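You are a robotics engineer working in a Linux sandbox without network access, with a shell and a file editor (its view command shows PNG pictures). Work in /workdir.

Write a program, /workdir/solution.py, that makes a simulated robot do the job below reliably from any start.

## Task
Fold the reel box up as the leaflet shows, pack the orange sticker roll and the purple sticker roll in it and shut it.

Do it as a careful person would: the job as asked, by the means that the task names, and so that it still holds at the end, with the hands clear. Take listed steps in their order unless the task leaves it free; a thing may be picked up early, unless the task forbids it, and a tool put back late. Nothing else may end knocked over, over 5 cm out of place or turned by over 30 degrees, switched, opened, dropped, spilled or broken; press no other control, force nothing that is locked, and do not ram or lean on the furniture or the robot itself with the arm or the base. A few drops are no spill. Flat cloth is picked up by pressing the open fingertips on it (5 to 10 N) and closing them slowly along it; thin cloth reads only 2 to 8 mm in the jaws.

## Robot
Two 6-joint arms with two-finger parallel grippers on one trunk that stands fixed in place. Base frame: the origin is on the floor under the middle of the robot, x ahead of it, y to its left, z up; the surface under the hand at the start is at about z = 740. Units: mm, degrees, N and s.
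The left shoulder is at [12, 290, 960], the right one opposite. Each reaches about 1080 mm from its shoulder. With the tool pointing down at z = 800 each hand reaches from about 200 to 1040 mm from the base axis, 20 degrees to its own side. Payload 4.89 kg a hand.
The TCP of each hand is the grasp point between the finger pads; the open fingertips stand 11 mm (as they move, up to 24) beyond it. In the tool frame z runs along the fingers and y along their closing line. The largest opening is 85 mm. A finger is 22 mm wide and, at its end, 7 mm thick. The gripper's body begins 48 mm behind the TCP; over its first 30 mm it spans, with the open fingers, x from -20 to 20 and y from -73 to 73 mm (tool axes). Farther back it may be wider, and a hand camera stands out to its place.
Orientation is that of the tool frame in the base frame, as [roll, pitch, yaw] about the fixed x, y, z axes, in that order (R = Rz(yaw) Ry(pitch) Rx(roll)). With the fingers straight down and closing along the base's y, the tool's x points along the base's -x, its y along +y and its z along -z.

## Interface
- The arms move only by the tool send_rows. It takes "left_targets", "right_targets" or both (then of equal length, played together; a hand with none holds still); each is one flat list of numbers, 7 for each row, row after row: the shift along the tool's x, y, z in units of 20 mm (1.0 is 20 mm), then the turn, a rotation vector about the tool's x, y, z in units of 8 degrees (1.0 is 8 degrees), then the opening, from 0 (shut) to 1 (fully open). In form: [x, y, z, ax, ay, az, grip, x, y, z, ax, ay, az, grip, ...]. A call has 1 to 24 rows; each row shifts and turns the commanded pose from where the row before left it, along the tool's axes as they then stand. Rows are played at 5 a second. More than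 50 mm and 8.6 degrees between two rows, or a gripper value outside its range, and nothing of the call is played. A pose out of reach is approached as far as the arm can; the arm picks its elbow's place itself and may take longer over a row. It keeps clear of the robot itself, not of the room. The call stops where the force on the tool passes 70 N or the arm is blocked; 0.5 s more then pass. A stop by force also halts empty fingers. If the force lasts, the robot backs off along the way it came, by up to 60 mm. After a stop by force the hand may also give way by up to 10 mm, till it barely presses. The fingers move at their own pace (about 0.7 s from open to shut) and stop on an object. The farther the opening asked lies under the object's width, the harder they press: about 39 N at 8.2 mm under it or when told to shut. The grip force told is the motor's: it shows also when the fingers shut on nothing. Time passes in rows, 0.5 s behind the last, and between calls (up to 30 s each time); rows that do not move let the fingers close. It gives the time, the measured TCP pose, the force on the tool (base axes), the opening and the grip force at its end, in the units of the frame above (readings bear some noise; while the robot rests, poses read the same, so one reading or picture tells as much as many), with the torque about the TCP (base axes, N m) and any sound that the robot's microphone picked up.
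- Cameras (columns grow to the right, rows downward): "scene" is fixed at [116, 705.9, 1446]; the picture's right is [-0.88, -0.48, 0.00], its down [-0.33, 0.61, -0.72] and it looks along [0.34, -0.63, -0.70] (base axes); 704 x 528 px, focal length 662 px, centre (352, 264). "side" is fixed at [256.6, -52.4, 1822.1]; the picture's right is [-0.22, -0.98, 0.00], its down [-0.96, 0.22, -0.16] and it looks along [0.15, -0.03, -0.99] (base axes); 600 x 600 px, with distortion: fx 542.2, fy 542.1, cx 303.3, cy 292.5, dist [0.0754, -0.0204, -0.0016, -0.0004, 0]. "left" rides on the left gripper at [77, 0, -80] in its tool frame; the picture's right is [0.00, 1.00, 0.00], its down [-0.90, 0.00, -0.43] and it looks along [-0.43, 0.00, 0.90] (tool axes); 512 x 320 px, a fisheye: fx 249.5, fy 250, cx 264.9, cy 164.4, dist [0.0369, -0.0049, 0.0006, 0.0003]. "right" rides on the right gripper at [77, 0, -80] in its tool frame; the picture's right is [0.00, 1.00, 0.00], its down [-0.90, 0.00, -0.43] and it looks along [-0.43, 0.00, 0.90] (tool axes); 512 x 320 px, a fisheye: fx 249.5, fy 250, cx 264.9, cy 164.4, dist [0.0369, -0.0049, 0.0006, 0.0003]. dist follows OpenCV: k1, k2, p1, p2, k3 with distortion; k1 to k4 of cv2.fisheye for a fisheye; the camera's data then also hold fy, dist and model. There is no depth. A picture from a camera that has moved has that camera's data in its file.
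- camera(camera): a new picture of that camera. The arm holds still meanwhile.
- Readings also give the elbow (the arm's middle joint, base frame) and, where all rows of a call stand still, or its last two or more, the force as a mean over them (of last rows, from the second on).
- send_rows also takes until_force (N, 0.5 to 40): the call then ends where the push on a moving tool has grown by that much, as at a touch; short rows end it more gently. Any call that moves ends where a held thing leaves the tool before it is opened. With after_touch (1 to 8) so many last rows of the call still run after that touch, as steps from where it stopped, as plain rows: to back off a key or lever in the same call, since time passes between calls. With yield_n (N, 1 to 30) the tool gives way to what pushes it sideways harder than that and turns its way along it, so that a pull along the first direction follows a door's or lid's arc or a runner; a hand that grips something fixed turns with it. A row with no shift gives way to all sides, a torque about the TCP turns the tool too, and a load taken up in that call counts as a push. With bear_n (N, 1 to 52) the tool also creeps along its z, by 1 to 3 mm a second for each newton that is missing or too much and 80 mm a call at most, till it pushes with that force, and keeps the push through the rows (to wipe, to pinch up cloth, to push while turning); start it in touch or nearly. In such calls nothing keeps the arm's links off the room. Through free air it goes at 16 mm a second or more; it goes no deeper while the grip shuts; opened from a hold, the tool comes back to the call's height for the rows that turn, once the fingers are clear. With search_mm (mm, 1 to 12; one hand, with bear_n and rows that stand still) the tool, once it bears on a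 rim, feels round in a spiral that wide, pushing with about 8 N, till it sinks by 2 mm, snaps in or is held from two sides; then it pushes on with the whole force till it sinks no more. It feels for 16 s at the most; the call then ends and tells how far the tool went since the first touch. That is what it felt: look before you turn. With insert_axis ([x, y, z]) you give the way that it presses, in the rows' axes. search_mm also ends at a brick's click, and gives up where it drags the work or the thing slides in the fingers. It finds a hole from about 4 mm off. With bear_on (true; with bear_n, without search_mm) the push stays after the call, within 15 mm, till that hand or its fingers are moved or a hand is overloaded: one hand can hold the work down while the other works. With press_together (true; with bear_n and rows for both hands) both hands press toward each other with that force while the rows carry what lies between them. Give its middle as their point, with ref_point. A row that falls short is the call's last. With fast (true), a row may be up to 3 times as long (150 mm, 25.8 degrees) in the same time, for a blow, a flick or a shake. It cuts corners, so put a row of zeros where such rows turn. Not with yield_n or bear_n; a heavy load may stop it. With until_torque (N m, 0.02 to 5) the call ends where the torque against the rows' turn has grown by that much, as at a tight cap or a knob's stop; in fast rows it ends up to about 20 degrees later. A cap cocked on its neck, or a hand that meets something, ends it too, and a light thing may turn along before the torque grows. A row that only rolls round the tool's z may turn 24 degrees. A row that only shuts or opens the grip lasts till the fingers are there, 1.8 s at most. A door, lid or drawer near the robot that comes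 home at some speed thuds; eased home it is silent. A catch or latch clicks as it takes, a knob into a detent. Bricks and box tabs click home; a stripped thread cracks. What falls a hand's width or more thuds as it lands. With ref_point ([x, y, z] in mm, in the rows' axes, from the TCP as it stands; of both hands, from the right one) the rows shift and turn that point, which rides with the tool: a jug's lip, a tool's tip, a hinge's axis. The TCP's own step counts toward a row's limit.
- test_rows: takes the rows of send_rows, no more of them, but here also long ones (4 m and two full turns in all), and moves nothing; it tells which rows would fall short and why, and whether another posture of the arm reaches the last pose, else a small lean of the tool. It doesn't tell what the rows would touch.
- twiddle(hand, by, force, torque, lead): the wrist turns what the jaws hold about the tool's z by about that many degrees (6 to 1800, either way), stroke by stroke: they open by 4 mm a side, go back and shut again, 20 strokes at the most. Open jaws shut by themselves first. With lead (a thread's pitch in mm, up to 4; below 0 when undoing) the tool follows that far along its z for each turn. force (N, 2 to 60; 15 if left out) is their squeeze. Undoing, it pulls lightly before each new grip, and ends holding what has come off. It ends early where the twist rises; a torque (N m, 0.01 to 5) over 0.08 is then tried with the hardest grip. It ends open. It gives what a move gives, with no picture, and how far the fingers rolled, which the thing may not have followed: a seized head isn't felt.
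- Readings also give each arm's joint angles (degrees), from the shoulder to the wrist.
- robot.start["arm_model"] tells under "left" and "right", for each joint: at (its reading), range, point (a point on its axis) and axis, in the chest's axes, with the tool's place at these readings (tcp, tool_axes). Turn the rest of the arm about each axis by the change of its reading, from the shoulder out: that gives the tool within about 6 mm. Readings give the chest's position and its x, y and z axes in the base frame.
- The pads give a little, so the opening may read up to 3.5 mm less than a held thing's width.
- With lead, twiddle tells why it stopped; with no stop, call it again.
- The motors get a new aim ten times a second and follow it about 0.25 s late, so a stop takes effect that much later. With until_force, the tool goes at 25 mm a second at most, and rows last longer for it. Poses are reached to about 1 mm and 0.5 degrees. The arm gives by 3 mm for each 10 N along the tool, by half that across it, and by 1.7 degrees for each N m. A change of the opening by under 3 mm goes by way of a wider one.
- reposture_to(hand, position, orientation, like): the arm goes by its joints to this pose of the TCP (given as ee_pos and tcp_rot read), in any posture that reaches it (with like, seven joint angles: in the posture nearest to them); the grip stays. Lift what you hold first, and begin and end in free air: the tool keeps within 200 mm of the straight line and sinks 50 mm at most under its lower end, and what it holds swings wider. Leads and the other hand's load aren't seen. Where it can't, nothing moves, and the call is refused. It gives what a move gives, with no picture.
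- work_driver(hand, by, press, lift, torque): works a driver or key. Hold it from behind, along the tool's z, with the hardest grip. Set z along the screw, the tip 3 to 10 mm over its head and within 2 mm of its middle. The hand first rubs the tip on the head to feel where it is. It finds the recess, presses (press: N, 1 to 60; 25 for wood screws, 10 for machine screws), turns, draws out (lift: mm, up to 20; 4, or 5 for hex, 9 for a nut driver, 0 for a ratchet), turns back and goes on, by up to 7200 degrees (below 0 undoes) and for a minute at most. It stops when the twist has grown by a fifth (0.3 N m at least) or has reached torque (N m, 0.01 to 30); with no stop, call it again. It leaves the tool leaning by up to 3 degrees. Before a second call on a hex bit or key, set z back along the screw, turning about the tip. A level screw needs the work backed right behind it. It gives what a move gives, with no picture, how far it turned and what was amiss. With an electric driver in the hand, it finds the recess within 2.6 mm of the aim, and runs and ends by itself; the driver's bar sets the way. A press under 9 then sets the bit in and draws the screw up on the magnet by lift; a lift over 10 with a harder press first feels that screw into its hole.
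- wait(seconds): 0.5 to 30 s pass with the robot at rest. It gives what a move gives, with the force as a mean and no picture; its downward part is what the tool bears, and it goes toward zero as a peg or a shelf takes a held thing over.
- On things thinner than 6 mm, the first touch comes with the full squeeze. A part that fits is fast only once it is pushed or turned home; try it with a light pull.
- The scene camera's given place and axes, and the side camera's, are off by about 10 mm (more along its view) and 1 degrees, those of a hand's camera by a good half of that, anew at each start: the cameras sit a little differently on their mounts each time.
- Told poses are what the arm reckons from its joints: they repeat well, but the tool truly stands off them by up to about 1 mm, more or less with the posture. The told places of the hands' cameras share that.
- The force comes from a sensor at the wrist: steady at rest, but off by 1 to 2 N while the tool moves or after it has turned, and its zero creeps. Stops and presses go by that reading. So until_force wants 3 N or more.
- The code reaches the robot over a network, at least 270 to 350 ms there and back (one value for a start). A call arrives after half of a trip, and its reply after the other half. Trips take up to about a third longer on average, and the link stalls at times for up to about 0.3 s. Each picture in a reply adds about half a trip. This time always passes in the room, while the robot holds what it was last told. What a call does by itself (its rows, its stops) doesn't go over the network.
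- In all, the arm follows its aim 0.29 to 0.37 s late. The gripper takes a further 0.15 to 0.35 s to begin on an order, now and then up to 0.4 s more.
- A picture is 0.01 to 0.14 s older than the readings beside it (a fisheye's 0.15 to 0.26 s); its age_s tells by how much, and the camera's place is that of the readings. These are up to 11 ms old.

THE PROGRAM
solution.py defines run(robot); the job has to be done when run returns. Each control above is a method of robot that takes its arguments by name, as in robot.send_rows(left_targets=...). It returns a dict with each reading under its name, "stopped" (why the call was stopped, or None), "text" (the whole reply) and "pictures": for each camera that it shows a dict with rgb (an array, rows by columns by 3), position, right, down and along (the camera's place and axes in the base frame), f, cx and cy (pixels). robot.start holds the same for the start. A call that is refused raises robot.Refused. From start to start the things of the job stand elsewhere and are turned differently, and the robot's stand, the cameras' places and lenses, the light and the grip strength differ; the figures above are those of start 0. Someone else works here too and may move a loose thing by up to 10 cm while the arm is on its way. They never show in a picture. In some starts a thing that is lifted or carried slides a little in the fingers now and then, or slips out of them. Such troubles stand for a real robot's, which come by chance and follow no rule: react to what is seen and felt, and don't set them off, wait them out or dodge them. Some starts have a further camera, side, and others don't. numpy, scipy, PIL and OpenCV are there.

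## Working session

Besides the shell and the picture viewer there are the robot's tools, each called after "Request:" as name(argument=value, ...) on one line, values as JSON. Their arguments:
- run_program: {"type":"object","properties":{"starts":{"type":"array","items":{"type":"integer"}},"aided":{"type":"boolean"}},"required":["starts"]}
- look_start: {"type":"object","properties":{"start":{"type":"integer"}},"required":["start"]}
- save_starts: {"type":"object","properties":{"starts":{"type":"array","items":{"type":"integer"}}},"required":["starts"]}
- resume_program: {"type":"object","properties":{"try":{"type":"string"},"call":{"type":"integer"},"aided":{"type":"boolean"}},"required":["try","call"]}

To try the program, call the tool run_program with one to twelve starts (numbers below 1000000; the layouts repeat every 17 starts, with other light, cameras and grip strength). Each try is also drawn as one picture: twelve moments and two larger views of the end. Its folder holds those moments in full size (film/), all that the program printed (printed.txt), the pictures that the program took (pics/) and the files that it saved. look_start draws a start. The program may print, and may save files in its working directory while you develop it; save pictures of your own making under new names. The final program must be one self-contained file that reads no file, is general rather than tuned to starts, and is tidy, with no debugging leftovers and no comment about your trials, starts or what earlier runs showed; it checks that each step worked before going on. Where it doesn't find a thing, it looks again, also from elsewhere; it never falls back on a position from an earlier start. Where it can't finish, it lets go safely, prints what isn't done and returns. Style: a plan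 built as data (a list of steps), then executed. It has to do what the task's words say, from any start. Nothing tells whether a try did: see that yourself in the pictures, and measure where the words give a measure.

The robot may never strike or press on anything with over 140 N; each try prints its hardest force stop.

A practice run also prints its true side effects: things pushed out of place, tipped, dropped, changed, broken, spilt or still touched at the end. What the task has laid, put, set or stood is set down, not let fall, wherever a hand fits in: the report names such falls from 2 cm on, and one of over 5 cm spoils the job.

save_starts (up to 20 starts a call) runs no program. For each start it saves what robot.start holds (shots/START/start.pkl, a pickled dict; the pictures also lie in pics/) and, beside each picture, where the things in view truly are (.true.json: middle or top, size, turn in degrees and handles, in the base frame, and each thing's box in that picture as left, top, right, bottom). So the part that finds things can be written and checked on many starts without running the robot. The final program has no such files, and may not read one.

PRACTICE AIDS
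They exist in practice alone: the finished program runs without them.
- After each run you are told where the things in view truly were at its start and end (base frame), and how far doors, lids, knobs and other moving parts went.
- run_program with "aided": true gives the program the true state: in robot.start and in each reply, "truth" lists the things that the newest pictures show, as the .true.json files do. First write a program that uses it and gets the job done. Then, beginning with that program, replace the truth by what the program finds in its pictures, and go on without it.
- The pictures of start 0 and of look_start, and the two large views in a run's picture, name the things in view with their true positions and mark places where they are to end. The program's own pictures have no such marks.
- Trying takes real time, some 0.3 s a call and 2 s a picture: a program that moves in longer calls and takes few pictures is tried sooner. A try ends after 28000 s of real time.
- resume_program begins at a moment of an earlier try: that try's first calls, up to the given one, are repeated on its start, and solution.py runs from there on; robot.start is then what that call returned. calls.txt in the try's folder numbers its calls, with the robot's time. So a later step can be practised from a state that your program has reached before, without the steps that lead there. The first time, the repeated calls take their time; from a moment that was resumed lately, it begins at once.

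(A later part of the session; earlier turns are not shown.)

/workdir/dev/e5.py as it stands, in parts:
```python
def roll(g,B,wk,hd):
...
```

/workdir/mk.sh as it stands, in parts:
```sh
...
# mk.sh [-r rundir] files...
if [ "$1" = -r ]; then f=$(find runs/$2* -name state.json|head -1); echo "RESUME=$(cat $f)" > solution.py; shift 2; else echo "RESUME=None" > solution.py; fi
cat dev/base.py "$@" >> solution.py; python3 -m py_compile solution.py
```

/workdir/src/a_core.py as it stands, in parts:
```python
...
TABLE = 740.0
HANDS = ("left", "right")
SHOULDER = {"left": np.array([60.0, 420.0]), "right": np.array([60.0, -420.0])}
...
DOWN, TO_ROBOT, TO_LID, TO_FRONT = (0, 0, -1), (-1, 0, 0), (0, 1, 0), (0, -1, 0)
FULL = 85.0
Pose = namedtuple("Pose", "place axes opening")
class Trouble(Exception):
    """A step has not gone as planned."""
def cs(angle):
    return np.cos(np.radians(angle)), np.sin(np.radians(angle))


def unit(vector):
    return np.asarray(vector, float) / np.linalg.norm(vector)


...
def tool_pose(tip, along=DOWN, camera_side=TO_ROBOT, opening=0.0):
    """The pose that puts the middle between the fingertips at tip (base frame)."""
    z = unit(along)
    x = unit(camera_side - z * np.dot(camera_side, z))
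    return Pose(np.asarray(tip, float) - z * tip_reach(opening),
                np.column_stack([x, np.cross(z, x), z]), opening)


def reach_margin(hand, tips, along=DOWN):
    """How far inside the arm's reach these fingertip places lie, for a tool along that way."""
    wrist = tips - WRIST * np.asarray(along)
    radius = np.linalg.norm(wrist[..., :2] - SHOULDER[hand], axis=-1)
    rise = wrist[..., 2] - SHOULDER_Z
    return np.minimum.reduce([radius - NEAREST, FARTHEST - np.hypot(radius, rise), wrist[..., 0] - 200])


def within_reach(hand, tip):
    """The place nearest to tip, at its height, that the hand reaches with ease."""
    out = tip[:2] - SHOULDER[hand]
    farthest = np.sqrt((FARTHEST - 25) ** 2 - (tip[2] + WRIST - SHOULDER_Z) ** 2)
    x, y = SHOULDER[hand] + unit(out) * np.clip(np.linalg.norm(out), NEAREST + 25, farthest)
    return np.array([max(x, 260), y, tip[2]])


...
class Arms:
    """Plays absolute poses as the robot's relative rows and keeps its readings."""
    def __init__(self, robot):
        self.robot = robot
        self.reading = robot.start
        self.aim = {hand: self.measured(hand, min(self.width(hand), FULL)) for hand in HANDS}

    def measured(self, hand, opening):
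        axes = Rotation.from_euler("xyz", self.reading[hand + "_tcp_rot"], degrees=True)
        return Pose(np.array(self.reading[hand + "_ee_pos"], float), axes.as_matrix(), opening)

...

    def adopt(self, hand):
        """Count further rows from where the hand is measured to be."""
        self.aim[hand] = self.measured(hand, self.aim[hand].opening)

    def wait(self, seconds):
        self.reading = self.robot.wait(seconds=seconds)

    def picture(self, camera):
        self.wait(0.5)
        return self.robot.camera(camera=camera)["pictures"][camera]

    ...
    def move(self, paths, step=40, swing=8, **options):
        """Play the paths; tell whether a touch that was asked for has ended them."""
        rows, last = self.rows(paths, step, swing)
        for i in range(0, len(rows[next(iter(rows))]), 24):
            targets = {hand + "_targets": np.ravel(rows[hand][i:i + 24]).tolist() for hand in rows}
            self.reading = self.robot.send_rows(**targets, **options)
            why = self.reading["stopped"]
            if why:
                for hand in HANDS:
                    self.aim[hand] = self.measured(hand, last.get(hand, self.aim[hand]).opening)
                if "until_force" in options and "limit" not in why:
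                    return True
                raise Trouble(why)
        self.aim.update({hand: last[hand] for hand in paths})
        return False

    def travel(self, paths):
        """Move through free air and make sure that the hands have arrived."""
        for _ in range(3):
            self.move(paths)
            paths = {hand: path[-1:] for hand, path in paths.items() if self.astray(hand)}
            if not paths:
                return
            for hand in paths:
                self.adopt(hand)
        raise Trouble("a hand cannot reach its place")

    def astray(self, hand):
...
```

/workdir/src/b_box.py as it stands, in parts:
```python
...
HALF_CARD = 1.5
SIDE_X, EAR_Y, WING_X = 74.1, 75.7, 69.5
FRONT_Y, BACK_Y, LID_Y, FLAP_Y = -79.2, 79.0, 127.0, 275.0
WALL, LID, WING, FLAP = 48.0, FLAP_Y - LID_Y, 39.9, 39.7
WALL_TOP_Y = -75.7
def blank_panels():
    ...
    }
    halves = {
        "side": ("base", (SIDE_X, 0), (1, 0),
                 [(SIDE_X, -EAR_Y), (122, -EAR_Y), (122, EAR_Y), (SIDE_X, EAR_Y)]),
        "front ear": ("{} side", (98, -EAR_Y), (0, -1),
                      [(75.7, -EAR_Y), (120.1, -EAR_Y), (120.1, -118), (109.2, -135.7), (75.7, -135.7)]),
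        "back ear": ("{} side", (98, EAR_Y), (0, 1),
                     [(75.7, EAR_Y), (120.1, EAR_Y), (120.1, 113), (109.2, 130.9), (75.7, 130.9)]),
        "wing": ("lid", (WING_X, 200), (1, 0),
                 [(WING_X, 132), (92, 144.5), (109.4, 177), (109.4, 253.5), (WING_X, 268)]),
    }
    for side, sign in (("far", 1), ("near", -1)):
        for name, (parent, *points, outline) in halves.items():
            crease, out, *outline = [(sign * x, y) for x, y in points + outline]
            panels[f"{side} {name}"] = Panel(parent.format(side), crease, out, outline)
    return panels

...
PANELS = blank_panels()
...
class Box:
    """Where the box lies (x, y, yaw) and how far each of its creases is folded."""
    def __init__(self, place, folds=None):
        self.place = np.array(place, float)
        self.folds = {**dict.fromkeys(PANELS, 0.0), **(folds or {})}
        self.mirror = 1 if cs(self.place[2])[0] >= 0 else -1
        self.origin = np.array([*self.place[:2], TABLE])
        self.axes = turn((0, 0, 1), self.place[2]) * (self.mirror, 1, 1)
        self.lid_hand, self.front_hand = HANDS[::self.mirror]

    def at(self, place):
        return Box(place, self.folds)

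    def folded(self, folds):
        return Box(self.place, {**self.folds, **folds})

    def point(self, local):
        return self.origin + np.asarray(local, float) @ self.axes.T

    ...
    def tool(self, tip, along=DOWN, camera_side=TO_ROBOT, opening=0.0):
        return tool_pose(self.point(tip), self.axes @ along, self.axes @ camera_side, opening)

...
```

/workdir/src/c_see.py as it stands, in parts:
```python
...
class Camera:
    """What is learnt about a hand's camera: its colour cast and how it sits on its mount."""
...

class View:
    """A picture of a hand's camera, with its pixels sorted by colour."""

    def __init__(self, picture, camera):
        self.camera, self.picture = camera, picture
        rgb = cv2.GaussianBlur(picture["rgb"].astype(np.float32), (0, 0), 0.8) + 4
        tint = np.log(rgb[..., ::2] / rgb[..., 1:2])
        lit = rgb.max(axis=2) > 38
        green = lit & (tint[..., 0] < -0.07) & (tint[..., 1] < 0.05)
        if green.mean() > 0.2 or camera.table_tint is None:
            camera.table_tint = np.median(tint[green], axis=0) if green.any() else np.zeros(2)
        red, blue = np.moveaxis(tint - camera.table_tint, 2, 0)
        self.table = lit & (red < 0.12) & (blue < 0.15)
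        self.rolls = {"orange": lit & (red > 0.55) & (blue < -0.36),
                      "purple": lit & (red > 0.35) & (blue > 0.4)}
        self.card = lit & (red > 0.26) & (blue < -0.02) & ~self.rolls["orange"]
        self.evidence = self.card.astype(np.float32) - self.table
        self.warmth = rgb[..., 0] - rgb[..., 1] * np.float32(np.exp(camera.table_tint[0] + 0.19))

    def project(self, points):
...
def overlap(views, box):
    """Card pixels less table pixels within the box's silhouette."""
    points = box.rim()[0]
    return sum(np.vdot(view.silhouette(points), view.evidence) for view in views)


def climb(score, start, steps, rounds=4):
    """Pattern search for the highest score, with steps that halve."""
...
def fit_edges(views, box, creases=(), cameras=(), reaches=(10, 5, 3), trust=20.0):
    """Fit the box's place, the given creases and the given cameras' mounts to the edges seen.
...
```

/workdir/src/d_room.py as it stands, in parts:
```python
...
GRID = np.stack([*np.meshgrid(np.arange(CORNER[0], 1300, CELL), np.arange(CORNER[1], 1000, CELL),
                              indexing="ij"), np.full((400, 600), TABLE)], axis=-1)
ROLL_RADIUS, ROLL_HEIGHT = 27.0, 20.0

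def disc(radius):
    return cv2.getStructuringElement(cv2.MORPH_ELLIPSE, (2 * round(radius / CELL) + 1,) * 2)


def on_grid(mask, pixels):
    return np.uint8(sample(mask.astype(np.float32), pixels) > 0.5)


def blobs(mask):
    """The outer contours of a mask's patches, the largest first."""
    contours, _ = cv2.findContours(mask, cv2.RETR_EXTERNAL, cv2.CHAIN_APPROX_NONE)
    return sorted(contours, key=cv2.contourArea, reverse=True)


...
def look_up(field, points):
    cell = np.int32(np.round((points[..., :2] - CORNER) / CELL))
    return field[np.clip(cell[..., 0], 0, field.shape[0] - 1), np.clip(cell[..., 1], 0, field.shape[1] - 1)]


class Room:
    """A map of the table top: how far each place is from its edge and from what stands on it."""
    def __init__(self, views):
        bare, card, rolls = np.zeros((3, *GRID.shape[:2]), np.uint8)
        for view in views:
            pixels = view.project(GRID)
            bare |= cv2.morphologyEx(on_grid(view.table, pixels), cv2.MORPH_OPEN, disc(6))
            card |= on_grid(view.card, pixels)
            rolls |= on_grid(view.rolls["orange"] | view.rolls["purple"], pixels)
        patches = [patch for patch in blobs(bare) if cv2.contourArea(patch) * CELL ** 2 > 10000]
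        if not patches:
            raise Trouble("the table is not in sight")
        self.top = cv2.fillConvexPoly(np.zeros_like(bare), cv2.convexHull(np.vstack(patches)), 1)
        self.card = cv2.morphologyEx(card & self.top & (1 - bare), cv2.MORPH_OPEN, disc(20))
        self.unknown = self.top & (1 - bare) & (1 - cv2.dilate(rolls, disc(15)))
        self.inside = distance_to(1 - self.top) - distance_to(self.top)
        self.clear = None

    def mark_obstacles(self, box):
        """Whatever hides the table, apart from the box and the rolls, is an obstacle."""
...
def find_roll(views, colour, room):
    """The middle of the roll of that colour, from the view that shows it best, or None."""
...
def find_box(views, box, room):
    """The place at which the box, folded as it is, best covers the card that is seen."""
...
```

```bash
cd /workdir; python3 - <<'E'
p='src/c_see.py'; s=open(p).read()
s=s.replace('''        green = lit & (tint[..., 0] < -0.07) & (tint[..., 1] < 0.05)
        if green.mean() > 0.2 or camera.table_tint is None:
            camera.table_tint = np.median(tint[green], axis=0) if green.any() else np.zeros(2)
''','''        if camera.table_tint is None:
            camera.table_tint = greenest_tint(tint[lit])
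''')
s=s.replace("self.table = lit & (red < 0.12) & (blue < 0.15)","self.table = lit & (red < 0.12) & (blue < 0.15) & (red + blue < 0.2)")
s=s.replace('''class View:''','''def greenest_tint(tints):
    """The tint round which the greenest pixels cluster."""
    pale = tints.sum(axis=1)
    tint = np.median(tints[pale <= np.percentile(pale, 8)], axis=0)
    for _ in range(3):
        tint = np.median(tints[np.linalg.norm(tints - tint, axis=1) < 0.08], axis=0)
    return tint


class View:''')
s+='''

def measure(views, box, creases):
    """Find how far the given creases are folded, starting from what the box expects."""
    box, _ = fit_edges(views, box)
    for name in creases:
        trials = {box.folded({name: box.folds[name] + change}): abs(change) for change in range(-120, 49, 6)}
        box = max(trials, key=lambda trial: overlap(views, trial) - 0.6 * trials[trial])
    return fit_edges(views, box, creases, reaches=(7, 4, 3))
'''
open(p,'w').write(s)
p='src/d_room.py'; s=open(p).read()
s=s.replace('''        bare, card, rolls = np.zeros((3, *GRID.shape[:2]), np.uint8)
        for view in views:
            pixels = view.project(GRID)
            bare |= cv2.morphologyEx(on_grid(view.table, pixels), cv2.MORPH_OPEN, disc(6))
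''','''        bare, solid, card, rolls = np.zeros((4, *GRID.shape[:2]), np.uint8)
        for view in views:
            pixels = view.project(GRID)
            green = cv2.morphologyEx(on_grid(view.table, pixels), cv2.MORPH_OPEN, disc(6))
            bare |= green
            solid |= green & on_grid(view.table, view.project(GRID - (0, 0, TABLE_THICKNESS)))
''').replace("blobs(bare)","blobs(solid)").replace("ROLL_RADIUS, ROLL_HEIGHT = 27.0, 20.0","TABLE_THICKNESS, ROLL_RADIUS, ROLL_HEIGHT = 30.0, 27.0, 20.0")
open(p,'w').write(s)
p='src/b_box.py'; s=open(p).read()
s=s.replace("(WING_X, 200), (1, 0)","(WING_X, 215), (1, 0)")
s=s.replace('''        self.lid_hand, self.front_hand = HANDS[::self.mirror]
''','''        self.hands = dict(zip(("lid", "front"), HANDS[::self.mirror]))
''')
open(p,'w').write(s)
p='src/a_core.py'; s=open(p).read()
s=s.replace('''        self.reading = robot.start
''','''        self.reading = robot.start
        self.clicks = 0
''')
s=s.replace('''    def adopt(self, hand):
        """Count further rows from where the hand is measured to be."""
        self.aim[hand] = self.measured(hand, self.aim[hand].opening)
''','''    def adopt(self, hand, share=1.0):
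        """Count further rows from where the hand is measured to be, wholly or in part."""
        aim, now = self.aim[hand], self.measured(hand, 0)
        spin = Rotation.from_matrix(aim.axes.T @ now.axes).as_rotvec()
        self.aim[hand] = Pose(aim.place + share * (now.place - aim.place),
                              aim.axes @ Rotation.from_rotvec(share * spin).as_matrix(), aim.opening)

    def shifted(self, hand, shift=(0, 0, 0), opening=None):
        aim = self.aim[hand]
        return Pose(aim.place + shift, aim.axes, aim.opening if opening is None else opening)
''')
s=s.replace('''    def picture(self, camera):
        self.wait(0.5)
''','''    def picture(self, camera):
''')
s=s.replace('''            why = self.reading["stopped"]
''','''            self.clicks += self.reading["text"].count("click")
            why = self.reading["stopped"]
''')
s=s.replace('''        """Move through free air and make sure that the hands have arrived."""
        for _ in range(3):
            self.move(paths)
            paths = {hand: path[-1:] for hand, path in paths.items() if self.astray(hand)}
            if not paths:
                return
            for hand in paths:
                self.adopt(hand)
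        raise Trouble("a hand cannot reach its place")
''','''        """Move through free air and come to rest; tell whether the hands have arrived."""
        for _ in range(3):
            self.move(paths)
            self.wait(0.5)
            astray = {hand: path[-1:] for hand, path in paths.items() if self.astray(hand)}
            for hand in paths:
                self.adopt(hand, 1.0 if hand in astray else 0.5)
            if not astray:
                return True
            paths = astray
        return False
''')
open(p,'w').write(s)
E
cat > src/e_job.py <<'E'


# --------------------------------------------------------------------------- job

Stance = namedtuple("Stance", "role tip along camera_side opening", defaults=(DOWN, TO_ROBOT, 0.0))
Step = namedtuple("Step", "name act details ways folds", defaults=((), (), {}))
OTHER = {"lid": "front", "front": "lid"}
OWN_SIDE = {"lid": TO_LID, "front": TO_FRONT}
OVERVIEW = {"lid": (0, 200, 280), "front": (0, -100, 280)}
SURVEYS = [[(650, 260, -160), (360, 260, -160)], [(560, 450, 0), (450, 50, -330)]]
SURVEY_HEIGHT, HOVER = 380, 90


def spread_over(places, mirror, local):
    """Where a direction of the box frame points for each of many places of the box."""
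    cos, sin = cs(places[:, 2])
    x, y, z = mirror * local[0], local[1], local[2]
    return np.column_stack([cos * x - sin * y, sin * x + cos * y, np.full(len(places), z)])


def points_over(places, mirror, local):
    return spread_over(places, mirror, local) + places * (1, 1, 0) + (0, 0, TABLE)


class Job:
    """What is known of the table, the box and the rolls, and the moves that all steps share."""

    def __init__(self, robot):
        self.arms = Arms(robot)
        self.cameras = {hand: Camera() for hand in HANDS}
        self.box, self.room = Box((0, 0, 0)), None
        self.rolls, self.packed = {}, []

    def views(self, hands=HANDS):
        return [View(self.arms.picture(hand), self.cameras[hand]) for hand in hands]

    def move(self, step=40, swing=8, **paths):
        """Play paths that are given by the hands' roles."""
        self.arms.move({self.box.hands[role]: path for role, path in paths.items()}, step, swing)

    def force(self, role):
        return self.arms.force(self.box.hands[role]) @ self.box.axes

    def rise(self, height, hands=HANDS):
        lifts = {hand: TABLE + height - self.arms.tip(hand)[2] for hand in hands}
        paths = {hand: [self.arms.shifted(hand, (0, 0, lift))] for hand, lift in lifts.items() if lift > 5}
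        if paths:
            self.arms.move(paths)

    # looking

    def survey(self, rows):
        """Pictures of the whole table from high above."""
        self.rise(SURVEY_HEIGHT - 80)
        views = []
        for x, *ys in rows:
            self.arms.travel({hand: [tool_pose((x, y, TABLE + SURVEY_HEIGHT), opening=FULL)]
                              for hand, y in zip(HANDS, ys)})
            views += self.views()
        return views

    def overview(self, camera_side=None):
        """Pictures of the box from above its two ends."""
        self.arms.travel({
            hand: [tool_pose(within_reach(hand, self.box.point(OVERVIEW[role])), DOWN,
                             self.box.axes @ OWN_SIDE[role] if camera_side is None else camera_side, FULL)]
            for role, hand in self.box.hands.items()})
        return self.views()

    def note_rolls(self, views):
        """Take down where the rolls in these pictures lie; tell which they are."""
        found = {colour: find_roll(views, colour, self.room) for colour in views[0].rolls}
        found = {colour: spot for colour, spot in found.items() if spot is not None}
        self.rolls.update(found)
        return found

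    def look(self, creases=()):
        """Find the box afresh and measure the given creases."""
        for search in (None, None, *SURVEYS):
            if search:
                views = self.survey(search)
                self.box = find_box(views, self.box, Room(views))
            views = self.overview()
            box, agreement = measure(views, self.box, creases)
            if agreement > 0.75:
                self.box = box
                self.note_rolls(views)
                return
            self.box = self.box.at(climb(lambda place: overlap(views, self.box.at(place)),
                                         self.box.place, (32, 32, 8), rounds=5)[0])
        raise Trouble("the box does not look as it should")

    def glance(self, role):
        """Make sure from close by that the box still lies where it was seen."""
        box, agreement = fit_edges(self.views([self.box.hands[role]]), self.box, trust=5)
        if agreement < 0.55 or np.linalg.norm(box.place[:2] - self.box.place[:2]) > 6:
            raise Trouble("the box has moved")

    # making room

    def roll_gap(self, points):
        gaps = [np.linalg.norm(points[..., :2] - spot, axis=-1) - ROLL_RADIUS
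                for colour, spot in self.rolls.items() if colour not in self.packed]
        return np.minimum.reduce([np.full(points.shape[:-1], 999.0), *gaps])

    def stance_margin(self, places, stance):
        """How much room and reach a stance has to spare, for each of many places of the box."""
        tips = points_over(places, self.box.mirror, stance.tip)
        along = spread_over(places, self.box.mirror, unit(stance.along))
        margins = [reach_margin(self.box.hands[stance.role], tips, along) - 12,
                   look_up(self.room.clear, tips) - 50]
        if stance.tip[2] < 35:
            margins.append(self.roll_gap(tips) - 16)
        if stance.tip[2] < 5:
            margins.append(look_up(self.room.inside, tips))
        return np.minimum.reduce(margins)

    def way_margin(self, places, way):
        return np.minimum.reduce([self.stance_margin(places, stance) for stance in way])

    def box_gap(self, places):
        """How far the box keeps from rolls and obstacles, for each of many places."""
        outline = cv2.convexHull(np.float32(self.box.local(self.box.rim()[0])[:, :2]))[:, 0]
        local = self.box.local(self.box.rim()[0])[::5] if len(places) < 20 else np.pad(outline, ((0, 0), (0, 1)))
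        points = np.array([points_over(places, self.box.mirror, point) for point in local])
        return np.minimum(self.roll_gap(points), look_up(self.room.clear, points)).min(axis=0)

    def margins(self, places, steps):
        """For each step, the least margin of the steps up to it."""
        return np.minimum.accumulate([np.maximum.reduce([self.way_margin(places, way) for way in step.ways])
                                      for step in steps if step.ways])

    def best_place(self, steps):
        """The place, with a free way to it, at which most of the steps ahead have room."""
        shifts = np.mgrid[-240:241:10, -240:241:10, -45:46:5].reshape(3, -1).T
        places = self.box.place + shifts
        places = places[(self.box.mirror * cs(places[:, 2])[0] > 0.4) & (look_up(self.room.inside, places) > 90)]
        margins = self.margins(places, steps)
        effort = np.linalg.norm((places - self.box.place) * (1, 1, 3), axis=1)
        merit = np.clip(margins, 0, 12).sum(axis=0) + 2 * np.minimum(margins[0], 20) - effort / 40
        least_gap = min(self.box_gap(self.box.place[None])[0] - 2, 12)
        for place in places[np.argsort(-merit)[:4000]]:
            if self.box_gap(np.linspace(self.box.place, place, 9)).min() >= least_gap:
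                return place
        return self.box.place

    def make_room(self, steps):
        """Slide the empty box to a better place if the next step has no room where it lies."""
        for _ in range(3):
            here = self.margins(self.box.place[None], steps)[0, 0]
            if here >= 0 or self.packed:
                return
            place = self.best_place(steps)
            if self.margins(place[None], steps)[0, 0] < here + 5:
                return
            self.slide(place)

    def slide(self, place):
        """Press two fingertips on the base and take the box along."""
        places = np.array([self.box.place, place])
        role = max(OTHER, key=lambda role: min(self.stance_margin(places, Stance(role, (0, 0, 90))).min(), 40)
                   + (role == "front"))
        stance = Stance(role, (0, 0, -3), opening=60)
        self.stand_aside(OTHER[role], places[:, 1])
        self.take_stances([stance])
        self.move(10, 2, **{role: [self.box.at(place).tool(*stance[1:])]})
        self.rise(HOVER)
        self.box = self.box.at(place)
        self.look()

    def stand_aside(self, role, busy_ys):
        hand = self.box.hands[role]
        y = max(busy_ys) + 300 if hand == "left" else max(min(busy_ys) - 300, -430)
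        self.arms.travel({hand: [tool_pose(within_reach(hand, np.array([480, y, TABLE + 320])), opening=FULL)]})

    # beginning and ending a step

    def take_stances(self, stances):
        """Hover, check on the box, then lower the hands, feeling for anything in their way."""
        def poses(height):
            return {self.box.hands[role]: [self.box.tool((x, y, height(z)), *rest)]
                    for role, (x, y, z), *rest in stances}

        if not self.arms.travel(poses(lambda z: max(z + 50, HOVER))):
            raise Trouble("a hand cannot reach its place")
        self.glance(stances[0].role)
        if self.arms.move(poses(lambda z: z + 20), until_force=8):
            raise Trouble("something lies under a hand")
        self.arms.move(poses(lambda z: z), step=6)

    def perform(self, steps):
        """Do the first of these steps and check the folds that it is to make."""
        step = steps[0]
        if not step.ways:
            return step.act(self, *step.details)
        self.make_room(steps)
        way = max(step.ways, key=lambda way: min(self.way_margin(self.box.place[None], way)[0], 10))
        worker, holder = way[:2]
        self.take_stances([worker, holder])
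        step.act(self, worker, *step.details)
        self.rise(HOVER)
        self.box = self.box.folded({name: expected for name, (_, expected, _) in step.folds.items()})
        self.look(list(step.folds))
        for name, (least, _, most) in step.folds.items():
            if not least <= self.box.folds[name] <= most:
                raise Trouble(f"the {name} stands at {self.box.folds[name]:.0f} degrees")

    def let_go(self):
        """Set down whatever a hand carries, open the fingers a little and lift the hands clear."""
        for hand in HANDS:
            width = self.arms.width(hand)
            if width > 1.5 and self.arms.aim[hand].opening < width - 1.5:
                if width > ROLL_RADIUS:
                    drop = self.arms.tip(hand)[2] - TABLE
                    self.arms.move({hand: [self.arms.shifted(hand, (0, 0, -drop))]}, step=3, until_force=4)
                self.arms.move({hand: [self.arms.shifted(hand, opening=min(width + 15, FULL))] * 4})
        self.rise(SURVEY_HEIGHT - 120)
E
cat > src/f_skills.py <<'E'


# ----------------------------------------------------------------------- folding

FINGER = 11.0
SIGN = {"far": 1, "near": -1}


def find_things(job):
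    """Map the table, find the blank and the rolls, and learn how the cameras sit."""
    views = []
    for rows in SURVEYS:
        views += job.survey(rows)
        job.room = Room(views)
        job.box, agreement = fit_edges(views, find_box(views, job.box, job.room), reaches=(14, 10))
        if len(job.note_rolls(views)) == 2:
            break
    for azimuth in (110, 180, 250):
        views += job.overview((*cs(azimuth), 0))
    job.box, agreement = fit_edges(views, job.box, (), list(job.cameras.values()), (14, 10, 6, 3, 3))
    if agreement < 0.8:
        raise Trouble("the blank is not clearly seen")
    job.room = Room(views)
    job.room.mark_obstacles(job.box)
    job.note_rolls(views)


def depth_of(name):
    panel = PANELS[name]
    return np.max((np.array(panel.outline) - panel.crease) @ panel.out)


def fold_up(job, worker, name, overbend, seconds):
    """Push on a panel's edge till it lifts, fold it well past its place and hold it there."""
    role, depth = worker.role, depth_of(name)
    crease, out = (np.array([*pair, 0]) for pair in PANELS[name][1:3])

    def finger(gap, height):
        return job.box.tool(crease + out * (gap + FINGER) + (0, 0, height), DOWN, worker.camera_side)

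    def on_edge(angle, press):
        cos, sin = cs(angle)
        return finger(depth * cos + HALF_CARD * sin - press * np.interp(angle, [20, 60], [1, 0.3]),
                      depth * sin + HALF_CARD * (1 - cos) - np.interp(angle, [0, 30, 60], [1, 2.5, 4]))

    def on_face(angle):
        cos, sin = cs(angle)
        radius = depth * 0.875 if name.endswith("side") else depth - 8
        return finger((depth if angle < 90 else radius) * cos + HALF_CARD * sin,
                      radius * sin + HALF_CARD * (1 - cos))

    press, idle = 3.0, job.force(role) @ out
    if job.box.folds[name] < 20:
        for _ in range(4):
            job.move(5, **{role: [finger(depth - press, -1)]})
            missing = 15 - (job.force(role) @ out - idle)
            if missing < 2.5 or press > 12:
                break
            press += missing / 2.5
    job.move(**{role: [on_edge(angle, press) for angle in range(8, 49, 8)]
                + [on_face(angle) for angle in np.linspace(60, overbend, 14)]})
    job.arms.wait(seconds)
    job.move(**{role: [on_face(angle) for angle in np.linspace(min(overbend, 140), 50, 6)] + [finger(40, HOVER)]})


def ear_spot(side, end, angle):
    """Where the fingertip goes to hold an ear at that angle."""
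    cos, sin = cs(angle)
    outward = -40 * sin + HALF_CARD * cos + FINGER * np.clip(3 * cos, -1, 1)
    return SIGN[side] * (SIDE_X + 2 + outward), end * (EAR_Y + 40 * cos + HALF_CARD * sin + 12), 25


def fold_ear(job, worker, side, end):
    """Sweep an ear round, well past square, and hold it there."""
    def sweep(*angles):
        return [job.box.tool(ear_spot(side, end, angle)) for angle in np.linspace(*angles)]

    job.move(**{worker.role: sweep(-30, 160, 16)})
    job.arms.wait(3)
    job.move(**{worker.role: sweep(160, 100, 4) + [job.box.tool((*ear_spot(side, end, 100)[:2], HOVER))]})


def square_side(job, worker, side):
    """Push a side upright, which folding its ears has leant outward."""
    def finger(gap):
        return job.box.tool((SIGN[side] * (SIDE_X + HALF_CARD + FINGER + gap), 0, worker.tip[2]))

    job.move(8, **{worker.role: [finger(-2)] * 6 + [finger(15)]})


def raise_front(job, worker):
    """Kink the front strip by its edge, then get under the kink and fold the strip up and in."""
    def finger(gap, height):
        return job.box.tool((0, FRONT_Y - FINGER - gap, height), DOWN, TO_FRONT)

    def on_arc(radius, angle, overlap_mm):
        cos, sin = cs(angle)
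        return finger(radius * cos + HALF_CARD * sin, HALF_CARD + radius * sin - overlap_mm)

    job.move(5, front=[finger(96.3, -1)])
    job.move(front=[on_arc(96 - angle / 20, angle, 2.5) for angle in (6, 12, 20, 28, 36, 44)])
    job.arms.wait(2)
    job.move(front=[finger(110, 70), finger(110, 20), finger(108, 1)])
    job.move(front=[finger(94, 1)])
    job.move(12, front=[on_arc(93, angle, np.interp(angle, [50, 90], [16, 22])) for angle in range(20, 101, 10)]
             + [finger(-25, 60), finger(-25, 52)])
    job.arms.wait(5)
    job.move(front=[finger(0, 70), finger(30, 70), finger(70, 70), finger(80, 120)])


def astride(outer_y, inner_z, lean, opening=33):
    """Open fingers astride the front wall, by the outer tip's y and the inner tip's height."""
    cos, sin = cs(lean)
    return (0, outer_y + opening * cos / 2, inner_z - opening * sin / 2), (0, sin, -cos), TO_ROBOT, opening


def roll_over(job, worker):
    """Turn the inner wall down over the ears, pinch it to the wall and press its tabs home."""
    def poses(*rows):
        return [job.box.tool(*astride(*row)) for row in rows]

    def on_top(height, opening=0):
        return job.box.tool((0, WALL_TOP_Y, height), opening=opening)

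    clicks = job.arms.clicks
    job.move(10, front=poses((-170, 68, 20), (-130, 78, 20), (-105, 72, 20), (-90, 62, 20), (-82, 54, 20)))
    job.move(4, 4, front=poses((-81, 45, 15), (-81, 38, 8), (-81, 30, 0), (-81, 8, 0)))
    job.move(front=[pose for opening in (26, 20, 14) for pose in poses((-81, 8, 0, opening)) * 4]
             + [on_top(8, 4)] * 5)
    job.arms.wait(2)
    job.move(front=[on_top(8, 30)] * 5)
    job.move(20, front=[on_top(70, 30)] + [on_top(70)] * 5 + [on_top(55)])
    job.move(2, front=[on_top(41)])
    job.arms.wait(3)
    if job.arms.clicks == clicks and job.arms.tip(job.box.hands["front"])[2] > TABLE + 52:
        raise Trouble("the tabs have not gone home")


def at_flap(slope, flap_slope, opening, depth=12, chord=WALL + LID):
    """Fingers over the flap, with the lid's front edge at that slope from the base's back edge."""
    (cos, sin), (flap_cos, flap_sin) = cs(slope), cs(flap_slope)
    tip = 0, BACK_Y + chord * cos + depth * flap_cos, HALF_CARD + chord * sin + depth * flap_sin
    return tip, (0, -flap_cos, -flap_sin), TO_ROBOT, opening


def raise_back(job, worker):
    """Pinch the flap and draw the lid up, taut, so that the back wall's crease takes the fold."""
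    def pose(slope, *grip):
        return job.box.tool(*at_flap(slope, np.interp(slope, [4, 90], [65, 125]), *grip))

    folds = job.box.folds
    start = max(folds["back wall"] + folds["lid"] * LID / (WALL + LID), 2)
    job.move(lid=[pose(start, 40, 90), pose(start, 40, 50)])
    job.move(8, lid=[pose(start, 40)] + [pose(start, 0)] * 7)
    if job.arms.width(job.box.hands["lid"]) < 1:
        raise Trouble("the fingers have missed the flap")
    job.move(15, lid=[pose(slope, 0) for slope in np.linspace(start, 88, 10)])
    job.arms.wait(5)
    job.move(15, lid=[pose(slope, 0) for slope in (80, 70, 60, 52)])
    job.move(lid=[pose(52, 40)] * 5 + [pose(52, 40, 70)])


def behind_lid(slope, radius=78, lean=38, wall=90, gap=0):
    """Shut fingers on the lid's outer face, the lid at that slope and the back wall at that angle."""
    (cos, sin), (tilt_cos, tilt_sin) = cs(slope), cs(slope + lean)
    off, up = HALF_CARD + FINGER * abs(tilt_sin) + gap, radius + FINGER * tilt_cos
    tip = (0, BACK_Y + WALL * cs(wall)[0] + up * cos + off * sin,
           HALF_CARD + WALL * cs(wall)[1] + up * sin - off * cos)
    return tip, (0, -cs(lean)[1], -cs(lean)[0]), TO_LID


def shut(job, worker):
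    """Push the lid over, bend the flap in, guide it behind the front wall and press the lid down."""
    def push(*where):
        return job.box.tool(*behind_lid(*where))

    def guide(y, z):
        return job.box.tool((0, y, z), (0, cs(15)[1], -cs(15)[0]), TO_FRONT)

    def on_flap(slope, angle, depth, gap=0):
        (cos, sin), (flap_cos, flap_sin), off = cs(slope), cs(slope + angle), HALF_CARD + gap
        return guide(BACK_Y + LID * cos + depth * flap_cos + off * flap_sin - FINGER * cs(15)[0],
                     WALL + HALF_CARD + LID * sin + depth * flap_sin - off * flap_cos - FINGER * cs(15)[1])

    job.move(lid=[push(50, 130, 45, 47, 40), push(50, 80, 45, 47, 20)])
    job.move(10, 5, lid=[push(55, 80, 45, 50), push(75, 80, 40, 68), push(100, 78, 38, 88),
                         push(115, 75), push(130, 73), push(140, 76), push(152)])
    job.move(front=[guide(WALL_TOP_Y, 58), guide(-130, 60), guide(-140, 140)])
    job.arms.wait(0.5)
    job.box, _ = fit_edges(job.views([job.box.hands["front"]]),
                           job.box.folded({"back wall": 90, "lid": 60}), ["lid", "flap"], trust=5)
    job.move(front=[on_flap(152, 45, 32, 15)], lid=[push(152)])
    job.move(6, front=[on_flap(152, angle, depth) for angle, depth in ((65, 32), (75, 31), (90, 29), (104, 27))])
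    job.move(4, front=[on_flap(slope, 104, 26) for slope in (157, 162, 166)] + [guide(-78.5, 56)] * 3,
             lid=[push(slope) for slope in (157, 162, 166, 169, 172, 174)])
    job.move(10, front=[guide(-90, 60), guide(-130, 90)])
    job.move(2, lid=[push(178), push(182)])
    job.arms.wait(2)
    job.move(lid=[push(160)])
E
cat > src/g_pack.py <<'E'


# ----------------------------------------------------------------------- packing

GRASP_OPENING, GRASP_HEIGHT, LOW_CARRY, HIGH_CARRY = 76, 4, 32, 64


def roll_pose(spot, height, azimuth, lean, opening):
    """The pose that holds a roll at spot with the fingertips at that height over the table."""
    side = np.array([*cs(azimuth), 0])
    along = DOWN - side * np.tan(np.radians(lean))
    tip = np.array([*spot, TABLE + height]) + side * (GRASP_HEIGHT - ROLL_HEIGHT / 2) * np.tan(np.radians(lean))
    return tool_pose(tip, along, side, 2 * ROLL_RADIUS)._replace(opening=opening)


def choose_grasp(job, colour):
    """The hand, azimuth and lean that leave the fingers and the hand most room at a roll."""
    spot, rim = job.rolls[colour], job.box.rim()[0]
    others = [other for name, other in job.rolls.items() if name != colour]
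    lean = 12 if look_up(job.room.clear, spot) < 130 else 0
    fingers = [(x, y, 15) for x in (-11, 11) for y in (-50, 50)]
    body = [(0, -73, -50), (0, 73, -50), (100, -30, -80), (100, 30, -80), (-70, -30, -85), (-70, 30, -85)]

    def merit(grasp):
        hand, azimuth = grasp
        pose = roll_pose(spot, GRASP_HEIGHT, azimuth, lean, GRASP_OPENING)
        low, high = (pose.place + np.array(points) @ pose.axes.T for points in (fingers, body))
        gaps = [25, look_up(job.room.clear, np.vstack([low, high])).min(),
                np.linalg.norm(np.vstack([low, high])[:, None] - rim, axis=2).min(),
                *(np.linalg.norm(low[:, :2] - other, axis=1).min() - ROLL_RADIUS for other in others)]
        reach = reach_margin(hand, np.array([*spot, TABLE + HOVER]), pose.axes[:, 2])
        return (min(gaps) + 2 * min(reach, 12) - abs(azimuth - 180) / 40
                - np.linalg.norm(spot - SHOULDER[hand]) / 100)

    return *max(((hand, azimuth) for hand in HANDS for azimuth in range(105, 256, 15)), key=merit), lean


def seek_roll(job, colour):
    if colour not in job.note_rolls(job.overview()):
        if not any(colour in job.note_rolls(job.survey(rows)) for rows in SURVEYS):
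            raise Trouble(f"the {colour} roll is not in sight")


def pick_roll(job, colour):
    """Hover over a roll till it is seen to lie under the hand, then grip it."""
    arms = job.arms
    hand, azimuth, lean = choose_grasp(job, colour)
    role = "lid" if hand == job.box.hands["lid"] else "front"
    job.stand_aside(OTHER[role], (job.rolls[colour][1], job.box.place[1]))

    def pose(height, opening=GRASP_OPENING):
        return roll_pose(job.rolls[colour], height, azimuth, lean, opening)

    for height, heights in ((150, (280, 150)), (45, (45,))):
        expected = job.rolls[colour]
        if not arms.travel({hand: [pose(height) for height in heights]}):
            raise Trouble(f"the {colour} roll is out of reach")
        if colour not in job.note_rolls(job.views([hand])) or np.linalg.norm(job.rolls[colour] - expected) > 15:
            raise Trouble(f"the {colour} roll has moved")
    if arms.move({hand: [pose(40), pose(GRASP_HEIGHT)]}, until_force=6):
        raise Trouble("something lies under a finger")
    arms.move({hand: [pose(GRASP_HEIGHT, 0)] * 7})
    if abs(arms.width(hand) - 2 * ROLL_RADIUS) > 7:
        raise Trouble(f"the fingers have missed the {colour} roll")
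    return hand, azimuth, lean


def carry_path(box, start, goal):
    """Spots and heights that lead from start round the lid and over a wall to goal (box frame)."""
    x, y = start
    path = [(x, y, LOW_CARRY if max(abs(x), abs(y)) > 140 else HIGH_CARRY)]
    if y > 50 and np.hypot(x, y) > 80:
        x = np.copysign(max(abs(x), 170), x)
        path += [(x, y, LOW_CARRY), (x, 0, LOW_CARRY)]
        y = 0
    scale = min(140 / max(abs(x), abs(y), 1), 1)
    return path + [(x * scale, y * scale, path[-1][2]), (x * scale, y * scale, HIGH_CARRY), (*goal, HIGH_CARRY)]


def pack(job, colour, goal):
    """Carry a roll low to the box, set it down on the box's floor and see that it lies there."""
    arms = job.arms
    seek_roll(job, colour)
    hand, azimuth, lean = pick_roll(job, colour)
    box = job.box
    square = np.degrees(np.arctan2(*(box.axes @ TO_ROBOT)[1::-1]))

    def pose(x, y, height, heading=square, opening=0):
        return roll_pose(box.point((x, y, 0))[:2], height, heading, lean, opening)

    path = carry_path(box, box.local(np.array([*job.rolls[colour], TABLE]))[:2], goal)
    arms.move({hand: [pose(*point, azimuth) for point in path[:-1]] + [pose(*path[-1])]}, step=25, swing=6)
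    arms.wait(0.5)
    job.glance("lid" if hand == box.hands["lid"] else "front")
    floor = GRASP_HEIGHT + 2 * HALF_CARD
    if arms.move({hand: [pose(*goal, floor + 12)]}, until_force=5):
        arms.move({hand: [pose(*goal, HIGH_CARRY)] + [pose(*point, azimuth) for point in path[-2::-1]]}, step=25)
        raise Trouble(f"the {colour} roll meets something in the box")
    arms.move({hand: [pose(*goal, floor - 2)]}, step=2, until_force=4)
    arms.move({hand: [arms.shifted(hand, opening=2 * ROLL_RADIUS + 10)] * 5})
    job.rise(150, [hand])
    job.rolls.pop(colour)
    job.look()
    if colour not in job.rolls or np.abs(job.box.local(np.array([*job.rolls[colour], TABLE]))).max() > 45:
        raise Trouble(f"the {colour} roll does not lie in the box")
    job.packed.append(colour)
E
cat > src/h_plan.py <<'E'


# -------------------------------------------------------------------------- plan

def holding(role, x, y, z=-10, lean_x=0.0, camera_side=None):
    """Shut fingers that press the box down, the hand leaning to its own side."""
    return Stance(role, (x, y, z), (lean_x, -0.45 * OWN_SIDE[role][1], -1), camera_side or OWN_SIDE[role])


def steadying(role):
    """Open fingers that press down the flat end of the blank on the hand's own side."""
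    way = OWN_SIDE[role][1]
    return Stance(role, (0, 220 if role == "lid" else -155, -7), (0, -0.3 * way, -1), OWN_SIDE[role], FULL)


def side_step(side):
    sign = SIGN[side]
    ways = [(Stance(role, (140 * sign, 0, -1)), holding(OTHER[role], -40 * sign, 0, -10, 0.2 * sign, TO_ROBOT))
            for role in ("front", "lid")]
    ears = {f"{side} {end} ear": (-70, -28, 30) for end in ("front", "back")}
    return Step(f"fold up the {side} side", fold_up, (f"{side} side", 170, 10), ways,
                {f"{side} side": (80, 91, 110), **ears})


def ear_step(side, end):
    way = 1 if end == "back" else -1
    ways = [(Stance(role, (126 * SIGN[side], 116 * way, 25)), steadying(OTHER[role]),
             Stance(role, ear_spot(side, way, 20))) for role in (("lid", "front") if way > 0 else ("front",))]
    return Step(f"fold in the {side} {end} ear", fold_ear, (side, way), ways,
                {f"{side} {end} ear": (70, 90, 140), f"{side} side": (60, 86, 110)})


def square_step(side):
    ways = [(Stance(role, (112 * SIGN[side], 0, 35)), steadying(OTHER[role])) for role in ("front", "lid")]
    return Step(f"set the {side} side upright", square_side, (side,), ways, {f"{side} side": (84, 91, 105)})


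def wing_step(side):
    sign = SIGN[side]
    way = Stance("lid", (126 * sign, 215, -1)), holding("front", -25 * sign, 160)
    return Step(f"fold up the {side} wing", fold_up, (f"{side} wing", 165, 8), [way],
                {f"{side} wing": (85, 93, 115), "lid": (-10, 4, 30)})


PLAN = [
    Step("find the blank and the rolls", find_things),
    side_step("far"),
    side_step("near"),
    ear_step("far", "front"),
    ear_step("near", "front"),
    ear_step("far", "back"),
    ear_step("near", "back"),
    square_step("far"),
    square_step("near"),
    Step("fold up the front wall", raise_front, (),
         [(Stance("front", (0, -198, -1), DOWN, TO_FRONT), holding("lid", 0, 30))],
         {"front wall": (35, 50, 95), "wall top": (20, 42, 100), "inner wall": (-25, 2, 60)}),
    Step("roll the inner wall over and click its tabs in", roll_over, (),
         [(Stance("front", *astride(-210, 65, 20)), holding("lid", 0, 30))],
         {"front wall": (82, 90, 100), "wall top": (60, 90, 130), "inner wall": (60, 90, 130)}),
    wing_step("far"),
    wing_step("near"),
    Step("fold up the flap", fold_up, ("flap", 105, 2),
         [(Stance("lid", (0, 332, -1), DOWN, TO_LID), holding("front", 0, 180))],
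         {"flap": (42, 57, 80), "lid": (-10, 5, 30)}),
    Step("raise the back wall", raise_back, (),
         [(Stance("lid", *at_flap(4, 65, 40, 110)), holding("front", 0, 10, -7),
           Stance("lid", *at_flap(88, 125, 0)))],
         {"back wall": (20, 38, 70), "lid": (-15, 10, 35), "flap": (15, 46, 90)}),
    Step("pack the orange roll", pack, ("orange", (31.5, 0))),
    Step("pack the purple roll", pack, ("purple", (-31.5, 0))),
    Step("shut the lid", shut, (),
         [(Stance("lid", (0, 330, 200), (0, -0.5, -0.87), TO_LID),
           Stance("front", (0, -76.5, 40), (0, 0.35, -1), TO_FRONT), Stance("lid", *behind_lid(50, 130, 45, 47, 40)))],
         {"back wall": (80, 89, 100), "lid": (82, 93, 105), "flap": (60, 87, 130)}),
]
ATTEMPTS = 4


def run(robot):
    job = Job(robot)
    for index, step in enumerate(PLAN):
        for attempt in range(ATTEMPTS):
            try:
                if attempt and job.room and job.room.clear is not None:
                    job.look(list(step.folds))
                job.perform(PLAN[index:])
                print("Done:", step.name)
                break
            except (Trouble, robot.Refused) as trouble:
                print(f"Trouble with '{step.name}': {trouble}")
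                job.let_go()
        else:
            print("Not done:", "; ".join(step.name for step in PLAN[index:]))
            return
    print("The box is folded, packed and shut.")
E
cat > dev/hook.py <<'E'


# ---- development hook
import traceback as _tb, pickle as _pk, json as _js
_print=print
def print(*a):
    with open('log.txt','a') as f: _print(*a,file=f)
    if str(a[0]).startswith(('Trouble','Not done','The box')): _print(*a)
np.set_printoptions(precision=1,suppress=True,linewidth=200)
class _Proxy:
    def __init__(s,r): s.r=r; s.start=r.start; s.Refused=r.Refused; s.T={}; s.n=CALL0; s.t=0; s.note(r.start); s.n=CALL0
    def note(s,r):
        s.n+=1; s.t=r.get('t',s.t)
        for a in r.get('truth') or []: s.T[a['name'].replace('reel box ','')]=a
        odd=[l[:200] for l in r.get('text','').split('\n') if l and not l.startswith(('stops so far','taken','left_','right_','chest','t:','left joints','right joints'))]
        if odd and r is not s.start: print('   TEXT',s.n,s.t,odd)
        return r
    def __getattr__(s,k): return lambda **kw:s.note(getattr(s.r,k)(**kw))
def _truth(job,name):
    m={'far':'right','near':'left'} if job.box.mirror>0 else {'far':'left','near':'right'}
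    n=' '.join(m.get(w,w) for w in name.split()).replace('wing','lid wing').replace('flap','lid flap')
    return job.arms.robot.T.get(n,{}).get('now',np.nan)
def _wrap():
    look,slide,perform,fit,meas=Job.look,Job.slide,Job.perform,fit_edges,measure
    def measure2(v,b,c):
        r=meas(v,b,c); _S['q']=r[1]
        if r[1]<.8: print('   low agreement',round(r[1],2),r[0].place,{k:round(r[0].folds[k]) for k in c})
        return r
    globals()['measure']=measure2
    def look2(s,c=()):
        look(s,c); b=s.arms.robot.T.get('reel box'); e=s.box.place-[*b['centre'][:2],b['yaw']] if b else ''
        print(f"  look q{_S['q']:.2f}",s.box.place,e,*[f"{''.join(w[0] for w in k.split())}={s.box.folds[k]:.0f}/{_truth(s,k):.0f}" for k in c])
    def slide2(s,p): print('  slide',s.box.place,'->',p); slide(s,p)
    def perform2(s,steps):
        r=s.arms.robot; i=len(PLAN)-len(steps)
        print(f'# {i} {steps[0].name} call {r.n} t {r.t:.0f}', s.margins(s.box.place[None],steps)[0].round() if steps[0].ways else '')
        if i: _pk.dump(dict(i=i,place=s.box.place,folds=s.box.folds,rolls=s.rolls,packed=s.packed,cams={h:vars(c) for h,c in s.cameras.items()},aim={h:tuple(p) for h,p in s.arms.aim.items()},clear=np.uint8(np.minimum(s.room.clear,250)),inside=np.int8(np.clip(s.room.inside,-120,120))),open(f'state_{r.n}.pkl','wb'))
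        perform(s,steps)
    def glance2(s,role):
        def fit2(*a,**k):
            r=fit(*a,**k); print(f'  glance q{r[1]:.2f}',r[0].place-s.box.place); return r
        globals()['fit_edges']=fit2
        try: glance(s,role)
        finally: globals()['fit_edges']=fit
    glance=Job.glance
    Job.look,Job.slide,Job.perform,Job.glance=look2,slide2,perform2,glance2
    if RESUME:
        import base64,zlib
        st=_pk.loads(zlib.decompress(base64.b64decode(RESUME))); init=Job.__init__
        def init2(s,r):
            init(s,r); s.box=Box(st['place'],st['folds']); s.rolls=st['rolls']; s.packed=st['packed']
            for h in HANDS: vars(s.cameras[h]).update(st['cams'][h]); s.arms.aim[h]=Pose(*st['aim'][h])
            s.room=Room.__new__(Room); s.room.clear=np.float32(st['clear']); s.room.inside=np.float32(st['inside'])
        Job.__init__=init2; del PLAN[:st['i']]; PLAN[:0]=[Step('skip',lambda j:None)]*st['i']
        Job.perform=lambda s,steps: None if steps[0].name=='skip' else perform2(s,steps)
    if STOP: del PLAN[STOP:]
_S={}; _run=run
def run(robot):
    _wrap()
    try: _run(_Proxy(robot))
    except Exception: print('Trouble: crash',_tb.format_exc()[-900:])
E
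cat > build.py <<'E'
import sys,glob,base64,zlib,py_compile
# build.py final | dev [stop] | resume RUN CALL [stop] ; extra files after --
a=sys.argv[1:]; extra=a[a.index('--')+1:] if '--' in a else []; a=a[:a.index('--')] if '--' in a else a
s=''.join(open(f).read() for f in sorted(glob.glob('src/*.py')))
if a[0]!='final':
    res=None; call=0
    if a[0]=='resume':
        call=int(a[2]); res=base64.b64encode(zlib.compress(open(glob.glob(f'runs/{a[1]}*/state_{call}.pkl')[0],'rb').read())).decode(); a=a[2:]
    s+=f'\nRESUME={res!r}\nCALL0={call}\nSTOP={a[1] if len(a)>1 else 0}\n'+open('dev/hook.py').read()+''.join(open(f).read() for f in extra)
open('solution.py','w').write(s); py_compile.compile('solution.py',doraise=True); print(len(s.split('\n')),'lines')
E
python3 /tmp/t4.py | cut -c1-150; python3 build.py dev
```

```text
11 [ 2.3 -0.7  0.5] [ 0.2 -1.1 -0. ] 0.9905362776025236 [array([ 420.8, -134.6]), array([614. , -17.3])] [[419.0, -134.0], [613.0, -18.0]] 0.110713720
0 [-1.9 -3.9 -1.5] [ 1.2 -3.9 -0.1] 0.9471766848816029 [array([ 438.6, -157.4]), array([ 474.6, -294.1])] [[436.0, -152.0], [472.0, -287.0]] 0.0942928
6 [-2.  -6.6 -0.6] [-3.7  0.8  0. ] 0.9937655860349127 [array([529.6,  27.7]), array([ 594. , -104.4])] [[533.0, 25.0], [595.0, -106.0]] 0.09431099891
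4 [-1.6  5.8  0.6] [ 0.  -1.7  0.1] 0.9934036939313984 [array([498.3, -55.3]), array([ 636.9, -111.5])] [[498.0, -54.0], [636.0, -109.0]] 0.0996592044
1200 lines
```

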